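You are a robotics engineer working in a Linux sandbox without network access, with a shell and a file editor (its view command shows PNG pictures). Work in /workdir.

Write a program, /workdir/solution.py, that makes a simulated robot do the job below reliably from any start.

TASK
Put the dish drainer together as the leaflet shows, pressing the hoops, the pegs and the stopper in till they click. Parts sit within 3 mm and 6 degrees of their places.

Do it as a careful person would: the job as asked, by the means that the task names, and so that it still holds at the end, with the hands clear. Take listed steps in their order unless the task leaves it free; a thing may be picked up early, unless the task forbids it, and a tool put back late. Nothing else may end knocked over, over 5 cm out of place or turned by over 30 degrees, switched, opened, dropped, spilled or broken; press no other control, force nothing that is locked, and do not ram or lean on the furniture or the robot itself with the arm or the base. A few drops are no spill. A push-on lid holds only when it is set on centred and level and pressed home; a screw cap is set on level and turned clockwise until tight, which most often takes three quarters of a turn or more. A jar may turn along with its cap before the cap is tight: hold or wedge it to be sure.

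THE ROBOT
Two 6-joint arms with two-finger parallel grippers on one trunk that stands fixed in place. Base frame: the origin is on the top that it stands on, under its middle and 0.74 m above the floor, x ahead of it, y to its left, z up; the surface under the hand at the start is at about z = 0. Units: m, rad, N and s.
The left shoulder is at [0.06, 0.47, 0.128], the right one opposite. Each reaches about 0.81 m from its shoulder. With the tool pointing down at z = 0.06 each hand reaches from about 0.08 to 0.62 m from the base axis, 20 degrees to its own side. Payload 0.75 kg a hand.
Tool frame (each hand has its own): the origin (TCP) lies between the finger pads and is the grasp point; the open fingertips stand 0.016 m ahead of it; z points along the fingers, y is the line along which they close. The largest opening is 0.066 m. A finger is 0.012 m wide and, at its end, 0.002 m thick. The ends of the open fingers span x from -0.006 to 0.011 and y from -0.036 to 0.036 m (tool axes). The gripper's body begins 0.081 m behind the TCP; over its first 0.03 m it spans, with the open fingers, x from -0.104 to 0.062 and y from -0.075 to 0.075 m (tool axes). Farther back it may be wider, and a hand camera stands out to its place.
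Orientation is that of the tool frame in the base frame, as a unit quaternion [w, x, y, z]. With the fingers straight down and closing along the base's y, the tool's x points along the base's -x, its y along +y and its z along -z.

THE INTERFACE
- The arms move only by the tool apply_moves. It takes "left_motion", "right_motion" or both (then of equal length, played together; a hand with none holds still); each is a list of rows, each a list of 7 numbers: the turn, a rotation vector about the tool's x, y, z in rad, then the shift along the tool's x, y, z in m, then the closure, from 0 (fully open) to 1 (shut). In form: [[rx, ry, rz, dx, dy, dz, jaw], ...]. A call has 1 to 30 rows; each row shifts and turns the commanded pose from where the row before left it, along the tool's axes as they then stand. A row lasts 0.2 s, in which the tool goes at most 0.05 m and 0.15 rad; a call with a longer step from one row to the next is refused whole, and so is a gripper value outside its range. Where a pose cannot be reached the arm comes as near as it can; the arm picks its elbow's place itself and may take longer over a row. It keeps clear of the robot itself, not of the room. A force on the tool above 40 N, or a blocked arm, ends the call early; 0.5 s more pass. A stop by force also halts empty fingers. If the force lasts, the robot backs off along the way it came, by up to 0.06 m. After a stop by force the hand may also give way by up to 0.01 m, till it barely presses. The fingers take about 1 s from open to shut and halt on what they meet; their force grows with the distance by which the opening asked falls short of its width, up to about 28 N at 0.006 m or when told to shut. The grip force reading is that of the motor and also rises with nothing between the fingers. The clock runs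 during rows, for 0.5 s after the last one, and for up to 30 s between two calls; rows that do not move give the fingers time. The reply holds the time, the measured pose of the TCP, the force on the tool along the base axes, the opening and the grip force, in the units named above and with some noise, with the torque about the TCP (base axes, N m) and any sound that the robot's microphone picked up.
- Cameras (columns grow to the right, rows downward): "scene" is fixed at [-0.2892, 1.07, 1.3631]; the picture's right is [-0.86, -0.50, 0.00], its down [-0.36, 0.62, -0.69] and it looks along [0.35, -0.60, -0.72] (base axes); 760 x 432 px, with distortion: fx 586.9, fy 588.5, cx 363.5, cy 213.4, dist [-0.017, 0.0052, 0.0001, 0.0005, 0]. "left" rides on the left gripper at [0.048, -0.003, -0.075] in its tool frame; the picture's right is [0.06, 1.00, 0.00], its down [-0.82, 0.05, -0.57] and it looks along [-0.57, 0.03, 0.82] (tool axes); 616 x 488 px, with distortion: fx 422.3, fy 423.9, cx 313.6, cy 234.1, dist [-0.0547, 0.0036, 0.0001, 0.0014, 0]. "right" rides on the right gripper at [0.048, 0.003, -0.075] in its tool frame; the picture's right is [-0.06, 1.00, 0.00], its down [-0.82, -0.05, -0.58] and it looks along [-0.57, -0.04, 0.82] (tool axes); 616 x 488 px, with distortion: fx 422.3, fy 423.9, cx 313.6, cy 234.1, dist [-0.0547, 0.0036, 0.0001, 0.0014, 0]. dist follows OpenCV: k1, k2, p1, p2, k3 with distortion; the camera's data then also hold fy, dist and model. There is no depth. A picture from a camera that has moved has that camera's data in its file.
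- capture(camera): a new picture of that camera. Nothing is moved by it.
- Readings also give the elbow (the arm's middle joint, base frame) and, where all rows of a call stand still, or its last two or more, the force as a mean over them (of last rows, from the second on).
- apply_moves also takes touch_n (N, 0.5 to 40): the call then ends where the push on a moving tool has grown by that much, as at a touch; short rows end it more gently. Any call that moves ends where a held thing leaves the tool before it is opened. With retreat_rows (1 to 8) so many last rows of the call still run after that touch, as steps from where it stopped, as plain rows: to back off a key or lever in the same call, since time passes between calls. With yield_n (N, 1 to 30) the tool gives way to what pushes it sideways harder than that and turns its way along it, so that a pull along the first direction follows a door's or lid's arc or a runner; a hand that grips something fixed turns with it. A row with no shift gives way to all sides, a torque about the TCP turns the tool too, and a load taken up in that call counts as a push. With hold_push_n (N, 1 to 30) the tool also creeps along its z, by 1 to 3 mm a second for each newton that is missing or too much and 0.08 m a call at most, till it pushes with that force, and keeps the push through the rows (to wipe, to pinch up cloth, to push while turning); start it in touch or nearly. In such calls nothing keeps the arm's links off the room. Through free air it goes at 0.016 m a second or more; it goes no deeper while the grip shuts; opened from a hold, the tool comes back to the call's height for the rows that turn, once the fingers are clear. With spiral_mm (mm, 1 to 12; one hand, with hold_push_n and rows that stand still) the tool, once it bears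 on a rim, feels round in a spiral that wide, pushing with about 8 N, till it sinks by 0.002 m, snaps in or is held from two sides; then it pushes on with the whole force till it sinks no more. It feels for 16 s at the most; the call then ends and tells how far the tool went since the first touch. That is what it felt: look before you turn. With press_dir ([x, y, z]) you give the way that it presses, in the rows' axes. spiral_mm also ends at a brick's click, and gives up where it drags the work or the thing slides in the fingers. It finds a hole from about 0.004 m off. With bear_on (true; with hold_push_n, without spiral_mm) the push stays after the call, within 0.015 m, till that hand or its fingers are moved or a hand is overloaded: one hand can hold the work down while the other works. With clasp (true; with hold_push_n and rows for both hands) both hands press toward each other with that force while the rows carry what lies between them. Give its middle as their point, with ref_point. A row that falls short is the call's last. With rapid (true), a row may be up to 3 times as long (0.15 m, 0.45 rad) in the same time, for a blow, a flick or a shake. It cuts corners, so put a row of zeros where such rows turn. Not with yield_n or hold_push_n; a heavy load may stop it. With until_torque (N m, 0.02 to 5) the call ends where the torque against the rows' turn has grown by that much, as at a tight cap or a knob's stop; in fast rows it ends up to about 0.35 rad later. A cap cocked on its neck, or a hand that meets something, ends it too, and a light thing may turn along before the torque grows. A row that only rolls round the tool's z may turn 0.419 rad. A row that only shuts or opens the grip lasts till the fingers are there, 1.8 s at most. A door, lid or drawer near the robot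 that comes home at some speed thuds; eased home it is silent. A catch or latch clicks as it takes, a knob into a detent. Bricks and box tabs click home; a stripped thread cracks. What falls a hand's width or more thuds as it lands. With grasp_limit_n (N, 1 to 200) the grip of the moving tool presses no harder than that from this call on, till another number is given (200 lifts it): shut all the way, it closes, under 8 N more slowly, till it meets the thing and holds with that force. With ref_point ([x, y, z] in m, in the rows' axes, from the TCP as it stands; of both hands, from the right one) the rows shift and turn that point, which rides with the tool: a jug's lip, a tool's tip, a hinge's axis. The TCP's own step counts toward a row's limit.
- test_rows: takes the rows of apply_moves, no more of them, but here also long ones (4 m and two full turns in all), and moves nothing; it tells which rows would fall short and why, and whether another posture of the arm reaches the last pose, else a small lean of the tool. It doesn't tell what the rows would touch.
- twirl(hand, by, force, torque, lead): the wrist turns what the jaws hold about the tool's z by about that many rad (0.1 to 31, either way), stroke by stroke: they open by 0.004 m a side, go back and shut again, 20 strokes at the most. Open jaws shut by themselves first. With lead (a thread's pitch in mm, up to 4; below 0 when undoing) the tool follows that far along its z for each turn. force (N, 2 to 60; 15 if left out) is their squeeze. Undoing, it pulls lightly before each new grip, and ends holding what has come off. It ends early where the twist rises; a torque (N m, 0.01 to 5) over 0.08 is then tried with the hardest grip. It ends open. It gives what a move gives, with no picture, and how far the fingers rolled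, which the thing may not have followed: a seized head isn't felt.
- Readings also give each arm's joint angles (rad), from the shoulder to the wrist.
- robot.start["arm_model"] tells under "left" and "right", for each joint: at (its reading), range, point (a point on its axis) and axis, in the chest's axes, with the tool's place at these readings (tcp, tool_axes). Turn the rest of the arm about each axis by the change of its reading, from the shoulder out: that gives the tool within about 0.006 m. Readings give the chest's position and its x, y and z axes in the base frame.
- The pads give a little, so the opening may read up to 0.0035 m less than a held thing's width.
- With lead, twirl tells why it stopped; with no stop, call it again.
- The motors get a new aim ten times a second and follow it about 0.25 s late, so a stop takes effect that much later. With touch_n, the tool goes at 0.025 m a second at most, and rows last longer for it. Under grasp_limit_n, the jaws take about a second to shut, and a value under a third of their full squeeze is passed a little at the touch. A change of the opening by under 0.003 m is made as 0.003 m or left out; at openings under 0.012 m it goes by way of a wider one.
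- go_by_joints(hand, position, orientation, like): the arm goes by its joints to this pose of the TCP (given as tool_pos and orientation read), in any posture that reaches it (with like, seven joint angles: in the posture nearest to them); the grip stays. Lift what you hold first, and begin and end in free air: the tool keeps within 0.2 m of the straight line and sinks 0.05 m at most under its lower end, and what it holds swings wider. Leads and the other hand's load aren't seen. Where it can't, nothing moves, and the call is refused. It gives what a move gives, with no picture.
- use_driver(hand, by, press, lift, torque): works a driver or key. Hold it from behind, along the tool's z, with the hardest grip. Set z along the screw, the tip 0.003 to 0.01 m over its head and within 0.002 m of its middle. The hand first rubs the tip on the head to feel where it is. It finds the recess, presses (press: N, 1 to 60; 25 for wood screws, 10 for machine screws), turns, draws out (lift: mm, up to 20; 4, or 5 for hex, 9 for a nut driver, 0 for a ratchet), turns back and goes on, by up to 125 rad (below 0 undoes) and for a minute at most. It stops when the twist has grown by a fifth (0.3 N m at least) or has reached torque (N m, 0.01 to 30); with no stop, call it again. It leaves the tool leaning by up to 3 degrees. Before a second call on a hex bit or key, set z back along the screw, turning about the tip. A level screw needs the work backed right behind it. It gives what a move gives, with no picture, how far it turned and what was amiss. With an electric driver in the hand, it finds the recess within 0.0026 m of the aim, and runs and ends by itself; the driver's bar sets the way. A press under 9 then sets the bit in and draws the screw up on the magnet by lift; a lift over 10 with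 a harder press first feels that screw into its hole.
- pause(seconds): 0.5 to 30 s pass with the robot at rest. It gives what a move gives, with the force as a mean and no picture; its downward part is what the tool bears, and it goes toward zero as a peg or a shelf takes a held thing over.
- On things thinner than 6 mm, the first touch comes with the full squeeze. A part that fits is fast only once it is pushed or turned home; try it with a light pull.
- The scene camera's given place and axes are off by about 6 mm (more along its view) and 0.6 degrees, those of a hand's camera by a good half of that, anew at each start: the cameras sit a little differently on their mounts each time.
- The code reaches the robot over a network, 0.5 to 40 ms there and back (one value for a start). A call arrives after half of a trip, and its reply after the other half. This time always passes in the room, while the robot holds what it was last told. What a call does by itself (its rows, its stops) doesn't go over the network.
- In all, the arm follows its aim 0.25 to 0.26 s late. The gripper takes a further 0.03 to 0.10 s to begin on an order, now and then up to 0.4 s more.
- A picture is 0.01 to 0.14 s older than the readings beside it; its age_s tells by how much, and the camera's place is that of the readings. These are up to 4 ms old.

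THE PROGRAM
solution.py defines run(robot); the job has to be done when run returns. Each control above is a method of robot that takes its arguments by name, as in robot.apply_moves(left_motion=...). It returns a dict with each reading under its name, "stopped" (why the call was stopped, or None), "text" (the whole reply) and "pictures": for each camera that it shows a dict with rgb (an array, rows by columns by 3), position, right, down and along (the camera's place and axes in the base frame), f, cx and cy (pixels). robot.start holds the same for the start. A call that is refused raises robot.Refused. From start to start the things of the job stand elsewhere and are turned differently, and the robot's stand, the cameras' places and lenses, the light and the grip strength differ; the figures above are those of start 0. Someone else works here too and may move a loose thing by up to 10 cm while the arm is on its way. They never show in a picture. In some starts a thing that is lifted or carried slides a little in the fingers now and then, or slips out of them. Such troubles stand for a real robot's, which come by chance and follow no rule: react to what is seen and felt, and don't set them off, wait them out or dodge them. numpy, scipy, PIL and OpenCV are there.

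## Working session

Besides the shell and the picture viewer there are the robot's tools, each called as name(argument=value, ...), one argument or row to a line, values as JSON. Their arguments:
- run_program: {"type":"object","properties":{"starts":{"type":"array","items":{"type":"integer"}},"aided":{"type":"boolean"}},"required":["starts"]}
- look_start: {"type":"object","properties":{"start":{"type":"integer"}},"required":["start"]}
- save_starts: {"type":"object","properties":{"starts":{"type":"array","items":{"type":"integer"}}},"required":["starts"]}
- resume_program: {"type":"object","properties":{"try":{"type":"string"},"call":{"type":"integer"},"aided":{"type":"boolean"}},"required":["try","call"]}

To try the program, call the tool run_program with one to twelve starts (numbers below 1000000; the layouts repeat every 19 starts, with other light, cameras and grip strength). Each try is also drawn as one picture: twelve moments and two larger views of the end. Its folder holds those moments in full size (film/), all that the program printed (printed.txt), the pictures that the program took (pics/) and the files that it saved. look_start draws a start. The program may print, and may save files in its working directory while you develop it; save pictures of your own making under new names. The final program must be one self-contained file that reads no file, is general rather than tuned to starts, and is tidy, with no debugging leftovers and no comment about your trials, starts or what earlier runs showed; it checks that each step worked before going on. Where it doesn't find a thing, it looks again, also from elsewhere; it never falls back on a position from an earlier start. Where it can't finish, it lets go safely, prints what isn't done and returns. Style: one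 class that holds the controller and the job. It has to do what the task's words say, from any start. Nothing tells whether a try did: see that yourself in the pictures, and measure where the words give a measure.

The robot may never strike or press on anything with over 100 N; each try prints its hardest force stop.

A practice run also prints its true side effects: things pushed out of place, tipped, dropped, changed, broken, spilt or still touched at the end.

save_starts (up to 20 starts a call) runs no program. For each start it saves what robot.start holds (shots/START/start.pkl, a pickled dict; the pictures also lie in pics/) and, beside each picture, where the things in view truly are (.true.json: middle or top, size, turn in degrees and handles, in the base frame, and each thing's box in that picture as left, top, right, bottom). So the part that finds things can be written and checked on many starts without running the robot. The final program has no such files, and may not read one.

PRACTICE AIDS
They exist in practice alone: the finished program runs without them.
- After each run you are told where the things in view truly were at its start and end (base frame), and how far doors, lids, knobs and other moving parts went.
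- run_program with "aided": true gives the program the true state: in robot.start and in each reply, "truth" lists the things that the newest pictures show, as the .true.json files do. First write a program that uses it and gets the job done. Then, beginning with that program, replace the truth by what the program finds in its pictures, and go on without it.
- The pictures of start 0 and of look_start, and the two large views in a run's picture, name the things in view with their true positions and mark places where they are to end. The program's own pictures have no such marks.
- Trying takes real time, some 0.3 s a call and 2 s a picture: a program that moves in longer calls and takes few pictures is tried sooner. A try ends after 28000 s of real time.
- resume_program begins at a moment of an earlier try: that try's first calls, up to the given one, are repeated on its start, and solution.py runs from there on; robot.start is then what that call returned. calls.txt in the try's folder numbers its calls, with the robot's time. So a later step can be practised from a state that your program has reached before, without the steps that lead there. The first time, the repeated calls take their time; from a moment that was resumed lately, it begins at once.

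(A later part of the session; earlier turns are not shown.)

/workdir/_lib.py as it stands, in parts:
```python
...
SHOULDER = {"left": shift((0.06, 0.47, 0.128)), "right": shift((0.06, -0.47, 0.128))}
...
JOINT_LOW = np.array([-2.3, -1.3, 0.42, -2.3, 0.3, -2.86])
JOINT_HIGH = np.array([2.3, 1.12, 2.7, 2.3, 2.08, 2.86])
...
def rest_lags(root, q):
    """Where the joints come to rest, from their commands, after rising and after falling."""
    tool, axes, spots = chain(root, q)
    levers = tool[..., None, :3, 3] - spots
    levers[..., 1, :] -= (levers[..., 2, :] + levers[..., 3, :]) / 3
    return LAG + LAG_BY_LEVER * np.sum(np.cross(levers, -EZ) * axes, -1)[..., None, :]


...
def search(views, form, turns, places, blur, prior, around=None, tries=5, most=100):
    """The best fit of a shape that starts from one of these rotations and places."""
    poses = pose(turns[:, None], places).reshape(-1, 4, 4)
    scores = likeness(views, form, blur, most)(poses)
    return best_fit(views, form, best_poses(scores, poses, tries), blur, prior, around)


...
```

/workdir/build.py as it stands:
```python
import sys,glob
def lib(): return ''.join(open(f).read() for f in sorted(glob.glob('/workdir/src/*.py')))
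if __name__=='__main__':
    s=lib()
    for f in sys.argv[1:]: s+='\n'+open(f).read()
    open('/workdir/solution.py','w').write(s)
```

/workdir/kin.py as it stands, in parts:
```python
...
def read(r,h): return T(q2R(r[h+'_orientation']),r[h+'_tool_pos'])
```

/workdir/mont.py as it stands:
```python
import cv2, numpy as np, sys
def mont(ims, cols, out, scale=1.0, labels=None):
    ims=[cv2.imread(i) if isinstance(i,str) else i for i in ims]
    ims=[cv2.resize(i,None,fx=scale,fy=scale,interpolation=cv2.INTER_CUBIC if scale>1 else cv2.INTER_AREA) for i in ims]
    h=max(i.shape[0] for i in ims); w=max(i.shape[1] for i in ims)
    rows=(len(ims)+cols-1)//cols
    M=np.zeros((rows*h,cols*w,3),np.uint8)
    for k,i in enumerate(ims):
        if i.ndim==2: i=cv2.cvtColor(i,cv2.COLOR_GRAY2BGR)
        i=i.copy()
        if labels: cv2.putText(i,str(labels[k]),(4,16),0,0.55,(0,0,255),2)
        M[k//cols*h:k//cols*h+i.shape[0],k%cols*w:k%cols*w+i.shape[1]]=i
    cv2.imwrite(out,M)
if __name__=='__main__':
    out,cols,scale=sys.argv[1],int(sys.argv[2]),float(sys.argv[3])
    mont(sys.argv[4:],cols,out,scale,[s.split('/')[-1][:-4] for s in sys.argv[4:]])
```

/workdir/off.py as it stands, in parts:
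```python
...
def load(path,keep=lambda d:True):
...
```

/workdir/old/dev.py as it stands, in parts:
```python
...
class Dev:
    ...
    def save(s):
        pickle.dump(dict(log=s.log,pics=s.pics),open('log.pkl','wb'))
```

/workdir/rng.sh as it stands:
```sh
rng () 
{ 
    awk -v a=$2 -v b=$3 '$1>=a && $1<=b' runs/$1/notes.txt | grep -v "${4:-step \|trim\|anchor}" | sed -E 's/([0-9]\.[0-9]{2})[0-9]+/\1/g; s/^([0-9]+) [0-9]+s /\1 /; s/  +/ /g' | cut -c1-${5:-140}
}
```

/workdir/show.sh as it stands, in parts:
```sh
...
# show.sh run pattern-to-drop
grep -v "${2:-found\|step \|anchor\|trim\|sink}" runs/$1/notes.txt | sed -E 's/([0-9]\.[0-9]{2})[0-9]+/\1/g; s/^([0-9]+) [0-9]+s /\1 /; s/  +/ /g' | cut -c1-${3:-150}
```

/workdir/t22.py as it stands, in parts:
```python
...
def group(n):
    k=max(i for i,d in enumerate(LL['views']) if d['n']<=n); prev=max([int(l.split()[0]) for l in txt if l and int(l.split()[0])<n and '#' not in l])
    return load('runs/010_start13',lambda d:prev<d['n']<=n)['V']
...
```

```bash
cd /workdir && . rng.sh; rng 012_start16 797 1040 'step \|trim\|anchor\|near\|fixture' 120 | sed -E 's/\[ /[/g' | awk '!/^[0-9]+ dip/ || NR%1==0' | head -90
```

```text
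797 refit tall hoop 75 0.88 [-0.04 0.34 0.99 -0.16 -0.04 0.21]
797 check [-0.04 0.34 0.99 -0.16 -0.04 0.21]
797 ===== holder 12
797 pick holder right 0.36 w54 at [0. 1.3 28.75] tilt 30 
800 refit holder 63 0.68 [-0.02 -0. 0.16 0.33 0.02 -0.41]
807 at grip 66.0 [0.21 -0.21 -0.72 0.2 -0.02 0.08]
808 shut 53.0 54.0 32.7 [0.21 -0.21 -0.72 0.2 -0.02 0.08]
817 refit holder 280 0.83 [-0.41 -0.33 -0.85 -0.02 0.02 0.13]
823 dip 1.95 -0.8 [-0.44 1.11 29.45 -0.34 0.6 -0.14]
824 dip 1.85 0.7 [-0.45 1.71 29.35 -0.25 0.5 -0. ]
825 dip 1.85 4.7 [-0.45 1.71 29.35 -0.25 0.5 -0. ]
826 dip 2.05 4.3 [-0.23 2.1 29.55 -0.09 0.52 0. ]
827 dip 2.05 5.6 [-0.2 1.9 29.55 -0.25 0.5 0. ]
827 blocked 0
834 refit holder 205 0.8 [0.17 0.34 0.57 -0.03 -0.17 0.03]
840 dip 3.39 -2.5 [-1.69 -2.39 30.89 -0.39 0.34 -0.15]
841 dip 2.18 2.3 [-1.54 -2.13 29.69 -0.46 0.3 -0.32]
842 dip 2.19 0.7 [-1.53 -1.35 29.7 -0.4 0.43 -0.45]
843 dip 2.09 5.4 [-1.36 -0.56 29.59 -0.2 0.33 -0.58]
844 dip 2.00 6.1 [-1.41 -0.56 29.5 -0.22 0.44 -0.38]
844 blocked 1
851 refit holder 215 0.77 [-0.02 -0.5 -0.03 -0.27 0.22 -0.01]
862 dip 6.97 3.6 [0.49 1.13 34.48 0.43 -0.24 0.03]
863 dip 1.96 1.8 [0.69 0.56 29.46 0.1 -0.28 -0.06]
864 dip 1.87 6.0 [0.77 1.02 29.37 0.16 -0.19 -0.04]
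865 dip 1.87 2.2 [0.59 1.1 29.37 0.22 -0.05 -0.17]
866 dip 1.77 6.0 [0.48 1.71 29.28 0.33 -0.09 -0.27]
866 blocked 2
873 refit holder 188 0.8 [-0.02 0.28 -0.17 0.49 -0.16 0.03]
878 dip 4.39 1.0 [1.08 -0.64 31.89 -0.68 0.45 -0.35]
879 dip -1.29 -1.2 [0.76 -1.43 26.2 -1.29 0.6 -0.38]
880 sink 1.6 [2.36 0.83 23.98 0.25 -0.12 -0.23]
881 sink 4.0 [2.68 1.74 13.98 0.7 -0.3 -0.25]
882 sink 3.5 [2.54 1.13 6.28 0.33 -0.3 0.1 ]
883 sink 3.3 [1.57 1.26 2.79 0.39 0.03 -0.18]
884 press 2.48 [-10.8 -13.1 1.2] [-0.62 5.18 -4.67 0.84 4.14 -0.97] 53.0 [1.6 1.04 0.99 0.17 0.15 -0.12]
885 press 2.79 [-14.9 -18.8 5.6] [-1.58 11.67 -19.71 0.52 20.15 3.67] 53.0 [1.53 0.8 1.29 -0.2 0.45 -0.2 ]
886 press 2.59 [-3.2 -5.7 17.8] [-2.23 5.54 -4.76 6.04 2.78 -1.67] 53.0 [1.66 1.48 1.1 0.33 0.38 -0.25]
887 blocked 3
894 refit holder 281 0.85 [0.18 0.28 0.79 -3.68 0.99 0.26]
906 dip 1.56 -1.8 [-0.37 -1.32 29.07 -0.71 0.31 0.27]
907 dip 1.97 3.1 [-0.36 -0.17 29.48 -0.51 0.17 0.3 ]
908 dip 1.06 3.0 [0.09 -0.14 28.57 -0.49 0.06 0.1 ]
909 dip -6.04 0.3 [1.18 -1.94 21.45 -1.05 0.32 0.03]
910 sink 0.5 [2.78 0.33 17.38 0.19 -0.43 0.05]
911 sink 4.1 [1.1 1.8 8.5 0.49 -0.25 0.15]
912 sink 0.7 [1.1 1.62 3.59 0.39 -0.15 0. ]
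913 press 2.38 [-11. -14.1 0.1] [-0.85 10.08 -11.57 -0.69 9.24 5.17] 53.0 [1.2 1.74 0.88 -0.01 0.17 -0.13]
914 press 2.38 [-8.4 -9.7 5.4] [-0.85 10.08 -11.57 -0.69 9.24 5.17] 53.0 [1.2 1.74 0.88 -0.01 0.17 -0.13]
915 press 2.38 [-4.6 -6.7 12.1] [-1.12 10.03 -11.48 -0.5 9.28 4.81] 53.0 [1.33 1.68 0.88 -0.01 0.17 -0.13]
919 refit holder 90 0.95 [1.02 -0.7 0.02 -0.14 -0.12 0.04]
919 check [1.02 -0.7 0.02 -0.14 -0.12 0.04]
919 ===== holder 13
919 pick holder right 0.09 w54 at [0. 1.5 28. ] tilt 0 
922 refit holder 61 0.75 [-1.73 0.2 0.7 0.22 0.45 0.01]
925 at grip 66.0 [0.42 0.62 -0.31 -0.21 0.08 -0.33]
926 shut 53.0 54.0 32.7 [0.52 1.02 -0.5 -0.14 -0.06 -0.44]
934 refit holder 185 0.84 [-1.26 0.68 -0.4 0.16 -0.09 -0.42]
940 dip 2.96 -0.4 [-1.33 -0.71 30.47 -0.98 0.41 0.46]
941 dip 7.06 -5.1 [-0.18 1.62 34.57 -0.35 0.11 0.37]
942 dip 2.67 -2.5 [-0.36 2.34 30.18 -0.54 0.24 0.46]
943 dip 2.57 1.3 [-0.42 2.22 30.08 -0.54 0.24 0.46]
944 dip 2.47 3.4 [-0.26 2.69 29.98 -0.54 0.24 0.46]
944 blocked 0
951 refit holder 144 0.75 [-0.31 -0. -0.08 0.09 -0.08 0.2 ]
965 dip 7.38 0.4 [0.88 2.47 34.89 -0.15 0. -0.06]
966 dip 2.59 -3.7 [1.05 2.15 30.09 -0.84 0.2 -0.06]
967 dip 4.70 -4.8 [1.37 4.36 32.2 -0.34 0.13 -0.06]
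968 dip 5.21 3.3 [2.56 7.16 32.72 0.2 -0.1 -0.06]
969 dip 1.81 -6.0 [2.65 7.4 29.31 0.04 -0.13 -0.06]
969 blocked 1
976 refit holder 144 0.78 [0.47 -0.36 -0.33 0.39 0.5 -0.54]
990 dip 6.75 -1.4 [1.35 5.3 34.26 0.43 -0.08 -0.05]
991 dip 2.04 -0.7 [1.09 4.51 29.55 -0.01 0.08 -0.05]
992 dip 1.64 -1.4 [1.11 4.31 29.15 -0.27 0.12 -0.05]
993 dip 1.74 -0.5 [1.24 4.88 29.25 -0.27 0.12 -0.05]
994 dip 1.35 0.1 [1.83 6.34 28.86 -0.17 0.05 -0.04]
994 blocked 2
1001 refit holder 146 0.8 [-0.51 -0.01 0.42 -0.14 -0.15 0.44]
1007 dip 2.96 -4.0 [-0.1 0.79 30.47 -0.67 0.29 -0.12]
1008 dip 2.07 0.1 [0.11 1.51 29.57 -0.51 0.32 -0.12]
1009 dip 2.17 -1.1 [0.37 1.9 29.67 -0.67 0.29 -0.11]
1010 dip 2.07 2.7 [0.56 3.44 29.58 -0.32 0.19 -0.19]
1011 dip 1.98 5.7 [0.6 4. 29.49 -0.25 0.29 -0.19]
1011 blocked 3
1018 refit holder 167 0.85 [-0.15 0.44 0.08 -0.08 -0.31 -0.21]
1032 dip 3.36 -5.2 [1.21 4.27 30.87 -0.06 -0.01 0.35]
1033 dip 7.39 -6.9 [1.6 7.73 34.9 0.73 -0.28 0.35]
1034 dip 3.09 -3.8 [1.55 7.98 30.6 0.45 -0.08 0.35]
1035 dip 1.68 -1.9 [1.88 7.87 29.19 0.29 -0.11 0.35]
```

```bash
cd /workdir && . rng.sh; cat src/a_geo.py | sed -n 95,274p; cat > l2.py <<'E'
from off import *
L=pickle.load(open('runs/'+sys.argv[1]+'/log.pkl','rb')); a,b=map(int,sys.argv[2:4])
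np.set_printoptions(precision=3)
for n,h,q0,q1,aim,aims,tag in L['moves']:
    if a<=n<=b: print(n,h[0],q1,'lag',np.round((q1-aim)*1e3).astype(int),'F',np.round(L['log'][n-1][2][h+'_wrist_force']))
E
python3 l2.py 012_start16 935 945;  python3 l2.py 012_start16 1026 1036
```

```text
def wrap(a, period=2 * np.pi):
    return (a + period / 2) % period - period / 2


def nudge(M, d):
    """M moved by d[:3] and turned about its own origin by d[3:], both in the outer axes."""
    return pose(rot(d[..., 3:]) @ M[..., :3, :3], M[..., :3, 3] + d[..., :3])


def gap(A, B):
    """The nudge that takes B to A."""
    turn = rotvec(A[..., :3, :3] @ B[..., :3, :3].swapaxes(-1, -2))
    return np.concatenate([A[..., :3, 3] - B[..., :3, 3], turn], -1)


def differ(A, B, distance, angle):
    d = gap(A, B)
    return length(d[:3]) > distance or length(d[3:]) > angle


def turn_onto(a, b):
    """The smallest rotation that takes direction a to direction b."""
    c = np.cross(a, b)
    axis = unit(c) if length(c) > 1e-9 else unit(np.cross(a, (0.6, 0.64, 0.48)))
    return rot(axis * np.arctan2(length(c), np.dot(a, b)))


def stiffness(position, angle):
    """Information matrix of a pose with these spreads (m and rad; one value or three)."""
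    return np.diag(np.r_[np.ones(3) * position, np.ones(3) * angle] ** -2.0)


def grid(centre, reach, step):
    """Points round `centre`, out to `reach` (one value for x and y, or three)."""
    reach = np.r_[reach, reach, 0] if np.isscalar(reach) else reach
    axes = [c + np.arange(-(r // step), r // step + 0.5) * step for c, r in zip(centre, reach)]
    return np.stack(np.meshgrid(*axes), -1).reshape(-1, 3)


# ------------------------------------------------------------------ the arms

SHOULDER = {"left": shift((0.06, 0.47, 0.128)), "right": shift((0.06, -0.47, 0.128))}
UPPER_ARM, FOREARM, WRIST = np.array([0.06, 0.0, 0.3]), 0.3, 0.1997
JOINT_LOW = np.array([-2.3, -1.3, 0.42, -2.3, 0.3, -2.86])
JOINT_HIGH = np.array([2.3, 1.12, 2.7, 2.3, 2.08, 2.86])
JOINT_SWEEP = np.array([0.45, 0.45, 0.35, 0.2, 0.22, 0.1])
OPEN = 0.066
SHOULDER_LIFT = np.eye(6)[1]

# Where a joint comes to rest, from its command, after its angle rose and after it fell; how
# that grows with the lever of the arm's weight; how much it varies; how it yields to a torque.
LAG = np.array([[-2.5, -7.8, -2.5, -1.6, -2.8, -4.4], [2, 10, 14, 2.5, 4.3, 3]]) * 1e-3
LAG_BY_LEVER = np.array([[0, 33, 0, 38, 30, 0], [0, 85, 0, 38, 30, 0]]) * 1e-3
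SCATTER = np.array([0.6, 3, 2, 2.5, 2.5, 2.5]) * 1e-3
COMPLIANCE = np.array([4, 6, 3.5, 8, 6, 8]) * 1e-3

# Balls (x, y, z, radius) in the tool's frame that fill a finger of the shut hand, and its body.
FINGER_BALLS = np.array([mm(x, y, z, r) for xs, y, z, r in (
    ((-2, 2.5, 7), 1.5, 14.8, 1.8), ((-3.5, 2.5, 8), 3.4, 9, 2.7), ((-5, 2.3, 9), 5.2, 2, 3.7),
    ((-7, 1.5, 10), 7.4, -6, 5), ((-9, 1, 11), 10, -16, 6.6), ((-11, 0, 12), 13.2, -28, 8.6),
    ((-14, 0, 15), 17, -42, 11.2), ((-9, 11), 18, -59, 13)) for x in xs])
BODY_BALLS = np.vstack(
    [mm(x, y, -88, 14) for x in (-8, 8) for y in range(-63, 64, 18)]
    + [mm(x, y, z, 14) for x, z in ((-35, -96), (-53, -98), (-71, -101)) for y in (-7, 7)]
    + [mm(x, y, z, 16) for x, z in ((-91, -108), (-71, -121)) for y in (-10, 10)]
    + [mm(52, 0, -82, 12), mm(32, 0, -88, 10), mm(-43, 0, -121, 17),
       mm(-2, 0, -117, 29), mm(0, 0, -162, 42)])


def read_tool(reply, hand):
    quaternion = np.roll(reply[hand + "_orientation"], -1)
    return pose(Rotation.from_quat(quaternion).as_matrix(), reply[hand + "_tool_pos"])


def chain(root, q):
    """The tool's pose, the six joint axes and a point on each; `root` is the shoulder's pose."""
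    waist = root[:3, :3] @ about(2, q[..., 0])
    elbow = root[:3, 3] + waist @ about(1, q[..., 1]) @ UPPER_ARM
    fore = waist @ about(1, q[..., 1] + q[..., 2])
    wrist = elbow + FOREARM * fore[..., 2]
    bent = fore @ about(2, q[..., 3]) @ about(1, q[..., 4])
    axes = [waist[..., 2], waist[..., 1], waist[..., 1], fore[..., 2], bent[..., 1], bent[..., 2]]
    spots = [root[:3, 3] + 0 * elbow] * 2 + [elbow] + [wrist] * 3
    tool = pose(bent @ about(2, q[..., 5]), wrist + WRIST * bent[..., 2])
    return tool, np.stack(axes, -2), np.stack(spots, -2)


def tool_at(root, q):
    return chain(root, q)[0]


def jacobian(root, q, point):
    """Nudge of a frame at `point` that rides on the tool, for each joint's turn."""
    _, axes, spots = chain(root, q)
    return np.c_[np.cross(axes, point - spots), axes].T


def rest_lags(root, q):
    """Where the joints come to rest, from their commands, after rising and after falling."""
    tool, axes, spots = chain(root, q)
    levers = tool[..., None, :3, 3] - spots
    levers[..., 1, :] -= (levers[..., 2, :] + levers[..., 3, :]) / 3
    return LAG + LAG_BY_LEVER * np.sum(np.cross(levers, -EZ) * axes, -1)[..., None, :]


def surest_step(J, error, way):
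    """The turns, of any few joints, that are likeliest to leave an error of less than one.
    A joint lands less surely when it turns against the way it last went."""
    subsets = np.array(list(itertools.product((0, 1), repeat=6))[1:])
    A = J * subsets[:, None]
    steps = np.linalg.solve(A.swapaxes(1, 2) @ A + 1e3 * np.eye(6), (error @ A)[..., None])[..., 0]
    scatter = SCATTER ** 2 * np.where(steps * way < 0, 2.5, 1) + (0.15 * steps) ** 2
    spread = np.eye(len(J)) / 3 + (A * scatter[:, None]) @ J.T
    left = error - steps @ J.T
    doubt = np.linalg.slogdet(spread)[1] + np.einsum("ni,nij,nj->n", left, np.linalg.inv(spread), left)
    return steps[doubt.argmin()]


def solve_joints(root, M):
    """Joint angles for a tool pose; the arm is stretched toward a pose beyond its reach."""
    M = inv(root) @ M
    w = M[..., :3, 3] - WRIST * M[..., :3, 2]
    upper, crank = length(UPPER_ARM), np.arctan2(UPPER_ARM[0], UPPER_ARM[2])
    cosine = (length(w) ** 2 - upper ** 2 - FOREARM ** 2) / (2 * upper * FOREARM)
    bend = np.arccos(np.clip(cosine, -1, 1))
    waist = np.arctan2(w[..., 1], w[..., 0])
    lean = (np.arctan2(length(w[..., :2]), w[..., 2]) - crank
            - np.arctan2(FOREARM * np.sin(bend), upper + FOREARM * np.cos(bend)))
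    W = about(1, -lean - bend - crank) @ about(2, -waist) @ M[..., :3, :3]
    return np.stack([waist, lean, bend + crank, np.arctan2(W[..., 1, 2], W[..., 0, 2]),
                     np.arccos(np.clip(W[..., 2, 2], -1, 1)),
                     np.arctan2(W[..., 2, 1], -W[..., 2, 0])], -1)


def joint_room(q):
    """How far the joints are from their limits; below zero they are beyond."""
    return np.minimum(q - JOINT_LOW, JOINT_HIGH - q).min(-1)


def joint_distance(a, b):
    """Roughly how far the hand travels between two postures."""
    return length((a - b) * JOINT_SWEEP)


def placed(M, balls):
    """Balls given in the frame M."""
    P = at(M, balls[..., :3])
    return np.concatenate([P, np.broadcast_to(balls[..., 3:], P.shape[:-1] + (1,))], -1)


def hand_balls(opening):
    sides = np.repeat((0.5, -0.5, 0), (len(FINGER_BALLS), len(FINGER_BALLS), len(BODY_BALLS)))
    return (np.vstack([FINGER_BALLS, FINGER_BALLS * (1, -1, 1, 1), BODY_BALLS])
            + np.multiply.outer(opening, np.outer(sides, (0, 1, 0, 0))))


def link_balls(root, q):
    """Balls that fill the forearm, from the wrist back, and the upper arm."""
    spots = chain(root, q)[2]
    shoulder, elbow, wrist = (spots[..., k:k + 1, :] for k in (1, 2, 3))
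    t = np.linspace(0, 1, 8)[:, None]
    P = np.concatenate([wrist + t * (elbow - wrist), elbow + t[1:5] * (shoulder - elbow)], -2)
    radius = mm(42, 36, 34, 34, 36, 36, 38, 48, 45, 42, 42, 42)[:, None]
    return np.concatenate([P, np.broadcast_to(radius, P.shape[:-1] + (1,))], -1)


def ball_gaps(A, B):
    """For each ball of A, the gap to the nearest ball of B."""
    gaps = [(cdist(block[:, :3], B[:, :3]) - B[:, 3]).min(1) - block[:, 3]
            for block in np.array_split(A.reshape(-1, 4), A.size // 12000 + 1)]
    return np.concatenate(gaps).reshape(A.shape[:-1])


def cheapest_way(cost):
    """The nodes on the cheapest way from node 0 to node 1."""
    before, way = dijkstra(cost, indices=1, return_predecessors=True)[1], [0]
    while way[-1] != 1:
        way.append(int(before[way[-1]]))
    return way
935 r [ 0.888  0.751  0.773 -0.017  1.624 -0.404] lag [  0  72 -37  -1  17  -1] F [11. 14.  2.]
936 r [ 0.889  0.748  0.778 -0.019  1.614 -0.403] lag [  0  69 -27  -3   8   0] F [11. 15.  2.]
937 r [ 0.889  0.749  0.787 -0.02   1.617 -0.405] lag [  0  70 -29  -4  11  -2] F [12. 15.  3.]
938 r [ 0.889  0.745  0.793 -0.017  1.612 -0.406] lag [ -6  65 -19  -1   5  -3] F [13. 14.  2.]
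939 r [ 0.889  0.748  0.789 -0.016  1.617 -0.406] lag [ -6  69 -29   0  10  -4] F [13. 16.  2.]
940 r [ 0.891  0.767  0.775 -0.019  1.633 -0.409] lag [ -3  38 -43  -3  27  -7] F [-5. -5. -0.]
941 r [ 0.891  0.763  0.768 -0.02   1.632 -0.408] lag [ -3  70 -36  -4  19  -5] F [-4. -6. -5.]
942 r [ 0.892  0.772  0.766 -0.019  1.629 -0.409] lag [ -3  31 -30  -3  16  -6] F [-7. -8. -2.]
943 r [ 0.892  0.772  0.767 -0.019  1.628 -0.409] lag [ -3  25 -27  -3  15  -6] F [-4. -6.  1.]
944 r [ 0.892  0.775  0.762 -0.019  1.63  -0.409] lag [ -3  22 -32  -3  17  -6] F [-4. -6.  3.]
945 r [ 0.892  0.794  0.659 -0.019  1.705 -0.407] lag [ -3  41 -38  -3  23  -5] F [-12. -14.  -6.]
1026 r [ 0.891  0.753  0.762 -0.02   1.628 -0.406] lag [  1  75 -39  -1  23  -6] F [7. 9. 0.]
1027 r [ 0.889  0.752  0.765 -0.021  1.622 -0.406] lag [  1  73 -38  -2  16  -7] F [11. 15.  3.]
1028 r [ 0.889  0.746  0.781 -0.021  1.612 -0.406] lag [  0  68 -26  -2   6  -7] F [12. 15.  2.]
1029 r [ 0.886  0.748  0.782 -0.019  1.618 -0.407] lag [ -3  70 -37   0  12  -8] F [ 7.  9. -0.]
1030 r [ 0.89   0.75   0.771 -0.023  1.628 -0.404] lag [ -5  71 -41  -3  23  -5] F [6. 6. 0.]
1031 r [ 0.89   0.754  0.764 -0.024  1.619 -0.409] lag [ -6  34 -34  -4  14  -9] F [3. 4. 2.]
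1032 r [ 0.891  0.778  0.752 -0.022  1.63  -0.41 ] lag [ -5  43 -40  -3  25 -11] F [-12. -14.  -5.]
1033 r [ 0.892  0.776  0.744 -0.021  1.627 -0.409] lag [ -4  76 -37  -2  20 -10] F [-2. -3. -7.]
1034 r [ 0.892  0.786  0.74  -0.02   1.627 -0.409] lag [ -4  37 -33  -1  20 -10] F [-10. -12.  -4.]
1035 r [ 0.892  0.79   0.737 -0.021  1.628 -0.409] lag [ -4  36 -31  -2  21 -10] F [-10. -12.  -2.]
1036 r [ 0.892  0.798  0.722 -0.02   1.63  -0.409] lag [ -4  39 -43  -1  24 -10] F [-12. -14.  -2.]
```

```bash
cd /workdir && cat > l3.py <<'E'
from off import *
R=[]
for r in sorted(glob.glob('runs/01*')):
    L=pickle.load(open(r+'/log.pkl','rb'))
    for n,h,q0,q1,aim,aims,tag in L['moves']:
        F=L['log'][n-1][2].get(h+'_wrist_force')
        if F is None or len(aims)<4 or abs(q1[2]-q0[2])<0.01 or np.abs(aims[-1]-aim).max()>1e-9: continue
        root=SHOULDER[h]; A=np.vstack([q0,aims]); 
        d=np.diff(A[:,2]); d=d[np.abs(d)>1e-4]
        R.append((int(r[5:8]),int(r.split('start')[1]),h=='right',n,q1[2],np.sign(d[-1]),*(q1-aim-rest_lags(root,q1).mean(0))))
R=np.array(R); np.save('/tmp/R.npy',R)
for lo,hi in((0.3,.6),(.6,.7),(.7,.8),(.8,.9),(.9,1),(1,1.2),(1.2,1.5),(1.5,2),(2,2.8)):
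    for s in(1,-1):
        k=(R[:,4]>lo)&(R[:,4]<hi)&(R[:,5]==s)
        if k.sum(): print(lo,s,k.sum(),'elbow',np.round(np.percentile(R[k,8],(5,25,50,75,95))*1e3),'shoulder',np.round(np.percentile(R[k,7],(5,50,95))*1e3),'wrist',np.round(np.percentile(R[k,10],(5,50,95))*1e3))
k=(R[:,0]==12)&(R[:,1]==16)&(R[:,2]==1)
print([(int(x[3]),round(x[4],1),int(x[5]),int(x[8]*1e3)) for x in R[k][::4]])
E
python3 l3.py | sed 's/np.float64//g'; grep -c "blocked" runs/01*/notes.txt | tr '\n' ' ' | sed 's/runs\///g; s/\/notes.txt//g'; grep -h "#" runs/01*/notes.txt | grep -v "heard\|stopped" | cut -c1-250 | head
```

```text
0.3 1 9 elbow [-34. -31. -11.   5.   9.] shoulder [-22.  18.  33.] wrist [-10.   1.  17.]
0.3 -1 49 elbow [-38.  -9.   7.  18.  52.] shoulder [-51. -23.  -1.] wrist [-25.  -4.  19.]
0.6 1 30 elbow [-33. -25. -12.  -1.  21.] shoulder [-31.  13.  37.] wrist [-17.   5.  19.]
0.6 -1 69 elbow [-43. -11.   2.  17.  33.] shoulder [-35. -21.  24.] wrist [-17.  -2.  21.]
0.7 1 61 elbow [-52. -22.  -5.   2.  23.] shoulder [-31.  21.  50.] wrist [-11.   3.  22.]
0.7 -1 87 elbow [-16.  -0.   6.  17.  30.] shoulder [-35. -19.  26.] wrist [-15.  -3.  12.]
0.8 1 107 elbow [-34. -17.  -7.   1.  18.] shoulder [-28.  17.  35.] wrist [-14.   2.  21.]
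0.8 -1 170 elbow [-26.  -6.   4.  12.  30.] shoulder [-40. -16.  29.] wrist [-16.  -1.  15.]
0.9 1 215 elbow [-42. -19. -10.  -2.  18.] shoulder [-35.  17.  44.] wrist [-15.   4.  20.]
0.9 -1 284 elbow [-18.  -1.   6.  13.  27.] shoulder [-37. -19.  31.] wrist [-14.  -1.  13.]
1 1 679 elbow [-31. -16.  -9.  -1.  10.] shoulder [-34.  14.  36.] wrist [-9.  2. 16.]
1 -1 720 elbow [-13.   0.   7.  14.  26.] shoulder [-33. -17.  33.] wrist [-13.  -2.  11.]
1.2 1 1317 elbow [-25. -13.  -8.  -3.   7.] shoulder [-29.  -8.  33.] wrist [-8.  2. 14.]
1.2 -1 1437 elbow [-9.  3.  8. 13. 23.] shoulder [-28. -15.  27.] wrist [-12.  -2.   9.]
1.5 1 3443 elbow [-19. -11.  -7.  -4.   4.] shoulder [-23.   6.  26.] wrist [-9.  1. 12.]
1.5 -1 2005 elbow [-5.  4.  8. 12. 19.] shoulder [-24. -11.  25.] wrist [-11.  -2.   9.]
2 1 1318 elbow [-16. -10.  -8.  -5.   1.] shoulder [-22. -10.  19.] wrist [-7.  3. 12.]
2 -1 413 elbow [-0.  5.  8. 11. 18.] shoulder [-21.  11.  22.] wrist [-12.  -3.   7.]
[(3, (1.8), 1, -4), (31, (1.5), -1, 15), (39, (1.5), 1, -6), (60, (1.3), 1, -5), (68, (1.7), 1, -4), (75, (1.7), -1, 9), (84, (2.0), 1, -3), (93, (2.0), 1, -8), (117, (1.3), -1, 14), (148, (1.8), 1, -6), (153, (0.9), -1, 10), (179, (1.6), 1, -4), (186, (1.7), -1, 6), (217, (0.7), 1, -9), (245, (1.7), 1, -12), (251, (1.0), -1, 4), (282, (1.5), 1, -8), (298, (1.0), 1, -6), (331, (1.7), -1, 5), (368, (1.3), -1, 10), (405, (1.5), 1, -8), (474, (0.9), -1, -1), (483, (1.0), -1, -25), (521, (1.1), -1, -13), (650, (2.0), 1, -19), (668, (2.2), 1, -12), (713, (1.8), -1, 1), (750, (2.0), -1, -7), (757, (2.0), -1, -4), (780, (1.6), 1, -13), (803, (1.6), 1, -36), (828, (0.9), -1, -22), (867, (0.9), -1, -13), (888, (0.9), -1, -24), (918, (1.2), 1, -34), (925, (1.8), 1, -30), (945, (0.7), -1, -44), (995, (0.6), -1, -41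), (1037, (0.6), -1, -33), (1065, (0.8), 1, -32), (1081, (0.7), -1, -38), (1130, (0.8), -1, -35), (1146, (1.0), 1, -42), (1165, (1.7), 1, -12), (1173, (1.8), -1, 0), (1181, (1.6), -1, 2), (1189, (1.3), 1, -36), (1197, (1.6), -1, -7), (1205, (1.5), -1, -13), (1215, (1.7), 1, -21), (1223, (2.2), 1, -8), (1321, (1.7), 1, -26), (1327, (1.6), -1, -14), (1339, (1.9), 1, -4), (1347, (2.0), 1, -5), (1355, (1.8), 1, -3), (1369, (1.6), -1, 7), (1412, (1.1), -1, 7), (1465, (1.9), 1, -10), (1473, (1.9), 1, -10), (1481, (1.4), -1, -4), (1489, (1.4), -1, 6), (1497, (1.3), 1, -28), (1507, (1.7), 1, -14), (1515, (1.7), -1, 3)]
010_start10:1 010_start12:1 010_start13:9 010_start14:0 010_start15:0 010_start16:3 010_start17:1 010_start18:2 010_start30:2 010_start9:0 011_start0:1 011_start1:2 011_start11:0 011_start13:1 011_start15:0 011_start17:0 011_start2:2 011_start5:0 011_start7:1 011_start9:1 012_start10:0 012_start11:0 012_start12:3 012_start14:1 012_start16:13 012_start18:2 012_start3:0 012_start4:1 012_start6:1 012_start8:0 
```

```bash
cd /workdir && cat > l4.py <<'E'
from off import *
from collections import Counter
C=Counter()
for r in sorted(glob.glob('runs/01*')):
    L=pickle.load(open(r+'/log.pkl','rb'))
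    for n,k,d in L['log']: C.update(d.keys())
print({k:v for k,v in C.items() if v<15000})
L=pickle.load(open('runs/012_start16/log.pkl','rb'))
print([ (j['range']) for j in L['start']['arm_model']['right']['joints']] if 'joints' in L['start']['arm_model']['right'] else str(L['start']['arm_model']['right'])[:900])
for n,h,q0,q1,aim,aims,tag in L['moves']:
    if 396<=n<=530 and h=='right':
        m=np.minimum(aims-JOINT_LOW,JOINT_HIGH-aims).min(0)
        print(n,len(aims),q1,'res',np.round((q1-aim-rest_lags(SHOULDER[h],q1).mean(0))*1e3).astype(int),'room %.2f j%d'%(m.min(),m.argmin()))
E
python3 l4.py; sed -n '400,410p' runs/012_start16/calls.txt | cut -c1-200
```

```text
{"right joints allow a turn about the tool's z of": 11375, "left joints allow a turn about the tool's z of": 14001, 'taken': 7206, 'pictures': 7206, 'left_mean force': 2677, 'right_mean force': 2677, 'heard': 426, 'stops so far': 4859, 'stopped in row 15 (left hand)': 1, 'stopped in row 5 (left hand)': 4, 'stopped in row 9 (left hand)': 2, 'stopped in row 6 (left hand)': 2, 'stopped in row 20 (left hand)': 1, 'stopped in row 8 (left hand)': 4, 'stopped in row 7 (left hand)': 2, 'stopped in row 14 (left hand)': 1, 'stopped in row 10 (left hand)': 1, 'stopped in row 4 (left hand)': 1, 'stopped in row 11 (left hand)': 1, 'stopped in row 13 (left hand)': 1, 'stopped in row 16 (left hand)': 1, 'stopped in row 20 (right hand)': 1, 'stopped in row 17 (right hand)': 1, 'stopped in row 2 (left hand)': 15, 'stopped in row 4 (right hand)': 1, 'stopped in row 1 (right hand)': 1, 'stopped in row 2 (right hand)': 2, 'stopped in row 7 (right hand)': 2}
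{'at': [1.04371, 0.23684, 0.0, 1.06692, 0.00244, 1.85197, 1.03987], 'range': [[-3.05433, 3.05433], [-1.81514, 1.22173], [0.0, 0.0], [0.03491, 3.10669], [-3.05433, 3.05433], [-1.8326, 2.19911], [-3.05433, 3.05433]], 'point': [[0.06, -0.47, -0.048], [0.06, -0.47, 0.0], [0.06, -0.47, 0.0], [0.1245, -0.3591, 0.2777], [0.2215, -0.1924, 0.3305], [0.27, -0.109, 0.3569], [0.2691, -0.1102, 0.2521]], 'axis': [[0.0, 0.0, 1.0], [-0.8643, 0.5029, 0.0], [0.0, 0.0, 0.0], [-0.8643, 0.5029, 0.0], [0.4851, 0.8337, 0.2639], [-0.8646, 0.5024, 0.0023], [-0.0091, -0.0111, -0.9999]], 'slides': [False, False, False, False, False, False, False], 'tcp': [0.2683, -0.1113, 0.1571], 'tool_axes': [[-1.0, -0.0038, 0.0084], [-0.0039, 0.9999, -0.0111], [-0.0083, -0.0111, -0.9999]]}
405 25 [0.58 0.37 1.52 1.04 1.28 1.64] res [ -4 -15  -9  -5   6  -3] room 0.26 j4
407 24 [ 0.51  0.17  2.19  1.43  1.09 -1.08] res [  0  18 -14  -9   6  10] room 0.50 j2
409 28 [ 0.62  0.64  1.3   0.95  1.4  -2.52] res [ -3 -18   9   1  -4   3] room 0.34 j5
437 25 [ 0.7  -0.45  1.75 -0.02  1.85 -0.05] res [ 0 12 -6 -3 -9 -6] room 0.22 j4
474 19 [ 1.22  0.47  0.87 -0.2   1.32  1.41] res [ -6  -7  -2   5  -6 -17] room 0.27 j4
476 6 [ 1.26  0.36  1.   -0.22  1.24  1.62] res [ -6  29 -14   8  -4 -17] room 0.49 j2
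478 21 [ 1.    0.34  1.08  0.22  1.1  -0.57] res [  1  32 -20   6   4  -5] room 0.59 j2
480 1 [ 1.    0.34  1.08  0.22  1.11 -0.58] res [  1  32 -22   6   7  -6] room 0.68 j2
481 4 [ 1.01  0.39  1.08  0.2   1.06 -0.57] res [ -1  -3 -14   3   9 -10] room 0.67 j2
482 4 [ 1.02  0.43  1.06  0.2   1.03 -0.56] res [-1 -2 -9 -1  7 -5] room 0.64 j2
483 4 [ 1.03  0.46  1.03  0.2   1.03 -0.56] res [  0   3 -26  -3  22   1] room 0.63 j2
484 3 [ 1.03  0.46  1.04  0.2   1.01 -0.56] res [  2   0 -13  -3  -3   2] room 0.62 j2
485 3 [ 1.03  0.46  1.03  0.2   1.04 -0.56] res [  3   3 -24   0   8  -5] room 0.63 j2
486 3 [ 1.03  0.46  1.03  0.2   1.03 -0.56] res [  5   2 -19  -5   7  -2] room 0.63 j2
487 3 [ 1.03  0.46  1.03  0.2   1.02 -0.56] res [  5   4 -21  -4   1  -5] room 0.63 j2
488 1 [ 1.03  0.46  1.04  0.2   1.02 -0.56] res [  6   2 -17  -2  -1   1] room 0.63 j2
491 13 [ 1.01  0.54  1.14  0.05  1.22 -0.3 ] res [  1   0 -25   6   5 -17] room 0.60 j1
499 5 [ 1.    0.58  1.11  0.06  1.24 -0.3 ] res [  5   4 -22  -7   9   2] room 0.57 j1
500 3 [ 1.01  0.58  1.11  0.06  1.24 -0.31] res [  0   4 -21  -5  -1  -1] room 0.57 j1
501 3 [ 1.01  0.58  1.11  0.06  1.25 -0.31] res [  6   3 -22  -6  12  -1] room 0.57 j1
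502 3 [ 1.01  0.58  1.11  0.06  1.24 -0.31] res [  6   3 -23  -5   3  -2] room 0.57 j1
503 3 [ 1.    0.58  1.11  0.06  1.24 -0.31] res [  4   5 -31  -5   8  -3] room 0.57 j1
504 3 [ 1.01  0.58  1.11  0.07  1.24 -0.31] res [  0   2 -26  -3   6  -5] room 0.57 j1
505 3 [ 1.    0.58  1.12  0.07  1.24 -0.31] res [  5   4 -26  -4   6  -6] room 0.57 j1
506 3 [ 1.    0.58  1.12  0.06  1.23 -0.31] res [  6  -3 -23  -6   1  -2] room 0.56 j1
507 2 [ 1.    0.59  1.12  0.06  1.24 -0.31] res [  6  -3 -23  -5   2  -3] room 0.56 j1
508 2 [ 1.    0.59  1.12  0.07  1.23 -0.31] res [  5  -8 -22  -4   1  -4] room 0.55 j1
509 2 [ 1.    0.6   1.12  0.07  1.23 -0.31] res [  2  -7 -20   1   0  -6] room 0.54 j1
510 4 [ 1.    0.57  1.18  0.07  1.18 -0.31] res [ -1  29 -21  -4   7   0] room 0.59 j1
511 2 [ 1.    0.57  1.18  0.07  1.17 -0.31] res [  2  -8 -14   3  -4  -8] room 0.57 j1
512 2 [ 1.    0.57  1.18  0.07  1.17 -0.31] res [  1 -14 -22   3  -7  -4] room 0.56 j1
513 2 [ 1.    0.57  1.18  0.07  1.17 -0.31] res [  2 -22 -17   0 -13  -1] room 0.55 j1
514 2 [ 1.    0.57  1.18  0.07  1.17 -0.31] res [  3 -29 -19   1 -13  -1] room 0.54 j1
515 2 [ 1.    0.58  1.17  0.07  1.18 -0.31] res [  2 -32 -24   2  -8  -2] room 0.54 j1
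516 2 [ 1.    0.58  1.17  0.07  1.18 -0.31] res [  2 -39 -26   3  -7  -2] room 0.53 j1
517 2 [ 1.    0.58  1.17  0.07  1.18 -0.31] res [  2 -45 -37   2  -6   0] room 0.52 j1
518 2 [ 1.    0.61  1.17  0.07  1.18 -0.31] res [  3 -26 -47   8  -2  -2] room 0.51 j1
519 3 [ 1.    0.61  1.17  0.07  1.18 -0.31] res [  3  17 -17  -2   5  -6] room 0.53 j1
520 1 [ 1.    0.61  1.17  0.07  1.18 -0.31] res [  3  17 -19  -2   6  -5] room 0.56 j1
521 8 [ 0.99  0.54  1.11  0.06  1.31 -0.31] res [  4  38 -13   0   2  -9] room 0.59 j1
523 19 [ 0.69 -0.44  1.76 -0.02  1.83 -0.04] res [  1  32 -16  -1 -14 -12] room 0.23 j4
400 838.2 s apply_moves
401 839.3 s apply_moves
402 841.4 s apply_moves
403 849.3 s apply_moves
404 850.8 s apply_moves
405 856.8 s apply_moves
406 856.8 s capture
407 862.2 s apply_moves
408 862.2 s capture
409 868.4 s apply_moves
410 868.4 s capture
```

```bash
cd /workdir && cat > l5.py <<'E'
from off import *
R=[]
for r in sorted(glob.glob('runs/01*')):
    L=pickle.load(open(r+'/log.pkl','rb'))
    last={'left':None,'right':None}; cnt={'left':0,'right':0}
    calls=open(r+'/calls.txt').read().split('\n')
    G=[i+1 for i,(n,k,d) in enumerate(L['log']) if n=='go_by_joints']
    end=G[2] if len(G)>2 else 1e9
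    for n,h,q0,q1,aim,aims,tag in L['moves']:
        cnt[h]+=1
        if n>end or len(aims)<6 or np.abs(aims[-1]-aim).max()>1e-9 or L['log'][n-1][2][h+'_finger_force']>1: continue
        A=np.vstack([aims]); d=A[-1]-A[-5]
        if np.abs(d).min()<0.004 or q1[2]<1.2: continue
        lg=rest_lags(SHOULDER[h],q1); res=q1-aim-np.where(d>0,lg[0],lg[1])
        R.append((cnt[h],*res))
R=np.array(R)
for lo,hi in((0,20),(20,50),(50,100),(100,150),(150,200),(200,300),(300,400),(400,2000)):
    k=(R[:,0]>=lo)&(R[:,0]<hi); print(lo,k.sum(),'mean',R[k,1:].mean(0)*1e3,'std',R[k,1:].std(0)*1e3)
E
python3 l5.py
```

```text
0 543 mean [ 0.43  0.31  0.63 -0.36 -0.84  0.52] std [2.62 2.9  3.83 3.54 3.44 4.48]
20 221 mean [ 0.3   0.59  1.13 -0.42 -1.12  0.5 ] std [3.15 3.74 4.92 4.08 3.89 5.57]
50 105 mean [ 0.02  0.93  0.44  0.33 -0.83  0.25] std [3.66 5.49 6.47 4.07 4.53 5.97]
100 88 mean [ 3.25  1.24  1.69 -2.56 -1.11  3.57] std [ 7.37 10.4   8.1   5.54  5.55  8.86]
150 135 mean [ 3.64 -0.36 -0.81 -2.8  -0.49  6.05] std [5.9  5.77 6.92 6.69 5.24 9.44]
200 65 mean [ 2.1   1.14 -4.   -2.45  3.31  1.96] std [4.46 6.95 5.33 5.04 5.54 6.34]
300 121 mean [-2.74  1.1  -2.27 -0.42  3.26 -2.02] std [7.58 7.26 7.83 5.63 5.4  8.42]
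400 50 mean [-11.77   2.03   1.44   2.64  -1.76  -9.62] std [4.44 6.38 7.48 4.92 5.05 5.9 ]
```

```bash
cd /workdir && cat runs/01*/notes.txt | grep "SETBACK\|DEAD END" | sed -E 's/^[0-9]+ [0-9]+s //; s/stopped in row [0-9]+ //; s/[0-9.]+ N.*//' | cut -c1-110 | sort | uniq -c | sort -rn | head -40; python3 - <<'E'
import glob,re,numpy as np,collections
D=collections.defaultdict(list)
for f in glob.glob('/workdir/runs/01*/notes.txt'):
    if '010_start13' in f: continue
    L=[l for l in open(f) if ' anchor ' not in l]
    for a,b in zip(L,L[1:]):
        m=re.search(r'refit ([a-z ]+) (\d+) ([\d.]+)',a)
        if m and ' check ' in b:
            v=np.array(re.search(r'\[(.*)\]',b).group(1).split(),float)
            D[m.group(1)].append((int(m.group(2)),float(m.group(3)),np.linalg.norm(v[:3]),np.linalg.norm(v[3:])))
for k,v in D.items(): v=np.array(v); print(k,len(v),'hits',np.percentile(v[:,0],(0,10,50)),'share',np.percentile(v[:,1],(0,5,20,50)),'d',np.percentile(v[:,2],(50,90,100)).round(1),'a',np.percentile(v[:,3],(50,90,100)).round(1))
E
```

```text
     49 SETBACK injected
     24 DEAD END no hand can get at the seat of the stopper
     15 SETBACK the left arm was stopped: (left hand): the force on the tool passed its limit at 
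     14 DEAD END no stopper is to be seen
     12 DEAD END no hand can get at the peg
     11 SETBACK the holder is not where it was
      9 SETBACK the peg does not click
      9 DEAD END no peg is to be seen
      7 SETBACK the holder has shifted in the fingers
      6 SETBACK the stopper had to be moved into the open
      6 DEAD END no hand can get at the tall hoop
      6 DEAD END no hand can get at the seat of the tall hoop
      5 SETBACK the tall hoop has shifted in the fingers
      5 SETBACK the left arm was stopped: (left hand): the held thing left the tool; the commanded pose is now the mea
      5 SETBACK the holder had to be moved into the open
      5 DEAD END no hand can get at the divider
      4 SETBACK the stopper is not where it was
      4 SETBACK the right arm was stopped: (right hand): the force on the tool passed its limit at 
      3 SETBACK the peg does not sit in its place
      3 SETBACK the divider is not where it was
      2 SETBACK the stopper does not sit in its place
      2 SETBACK the right arm was stopped: (right hand): the held thing left the tool; the commanded pose is now the m
      2 SETBACK the peg is not where it was
      2 SETBACK the peg has shifted in the fingers
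      2 SETBACK the low hoop has shifted in the fingers
      2 SETBACK the low hoop does not click
      2 SETBACK the left camera finds no place to look from
      2 SETBACK the left arm was stopped: (left hand): the arm was blocked; the commanded pose is now the measured one
      2 DEAD END no holder is to be seen
      2 DEAD END no hand can get at the holder
      2 DEAD END no divider is to be seen
      1 SETBACK there is no free way for the left arm
      1 SETBACK the tall hoop is not where it was
      1 SETBACK the tall hoop is not right down
      1 SETBACK the tall hoop has moved
      1 SETBACK the tall hoop does not sit in its place
      1 SETBACK the tall hoop does not show in the fingers
      1 SETBACK the tall hoop does not go into its seat
      1 SETBACK the tall hoop does not click
      1 SETBACK the stopper does not show in the fingers
stopper 33 hits [15.  23.6 33. ] share [0.61  0.638 0.83  0.94 ] d [0.5 0.9 1.3] a [0.8 1.1 1.6]
peg 156 hits [32.  40.5 45. ] share [0.68   0.8225 0.89   0.92  ] d [0.7 1.1 2.1] a [0.3 1.1 1.9]
low hoop 157 hits [42. 52. 65.] share [0.65 0.7  0.78 0.88] d [0.8 1.7 3.4] a [0.3 0.8 2. ]
tall hoop 115 hits [13. 67. 86.] share [0.73  0.764 0.81  0.9  ] d [1.  2.  4.5] a [0.3 0.8 4.1]
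holder 55 hits [59.  66.4 81. ] share [0.66  0.744 0.838 0.88 ] d [0.8 1.7 2.2] a [0.3 0.7 1.8]
divider 50 hits [17.  20.8 24. ] share [0.67  0.69  0.918 0.96 ] d [0.5 0.9 1. ] a [0.5 0.7 0.9]
```

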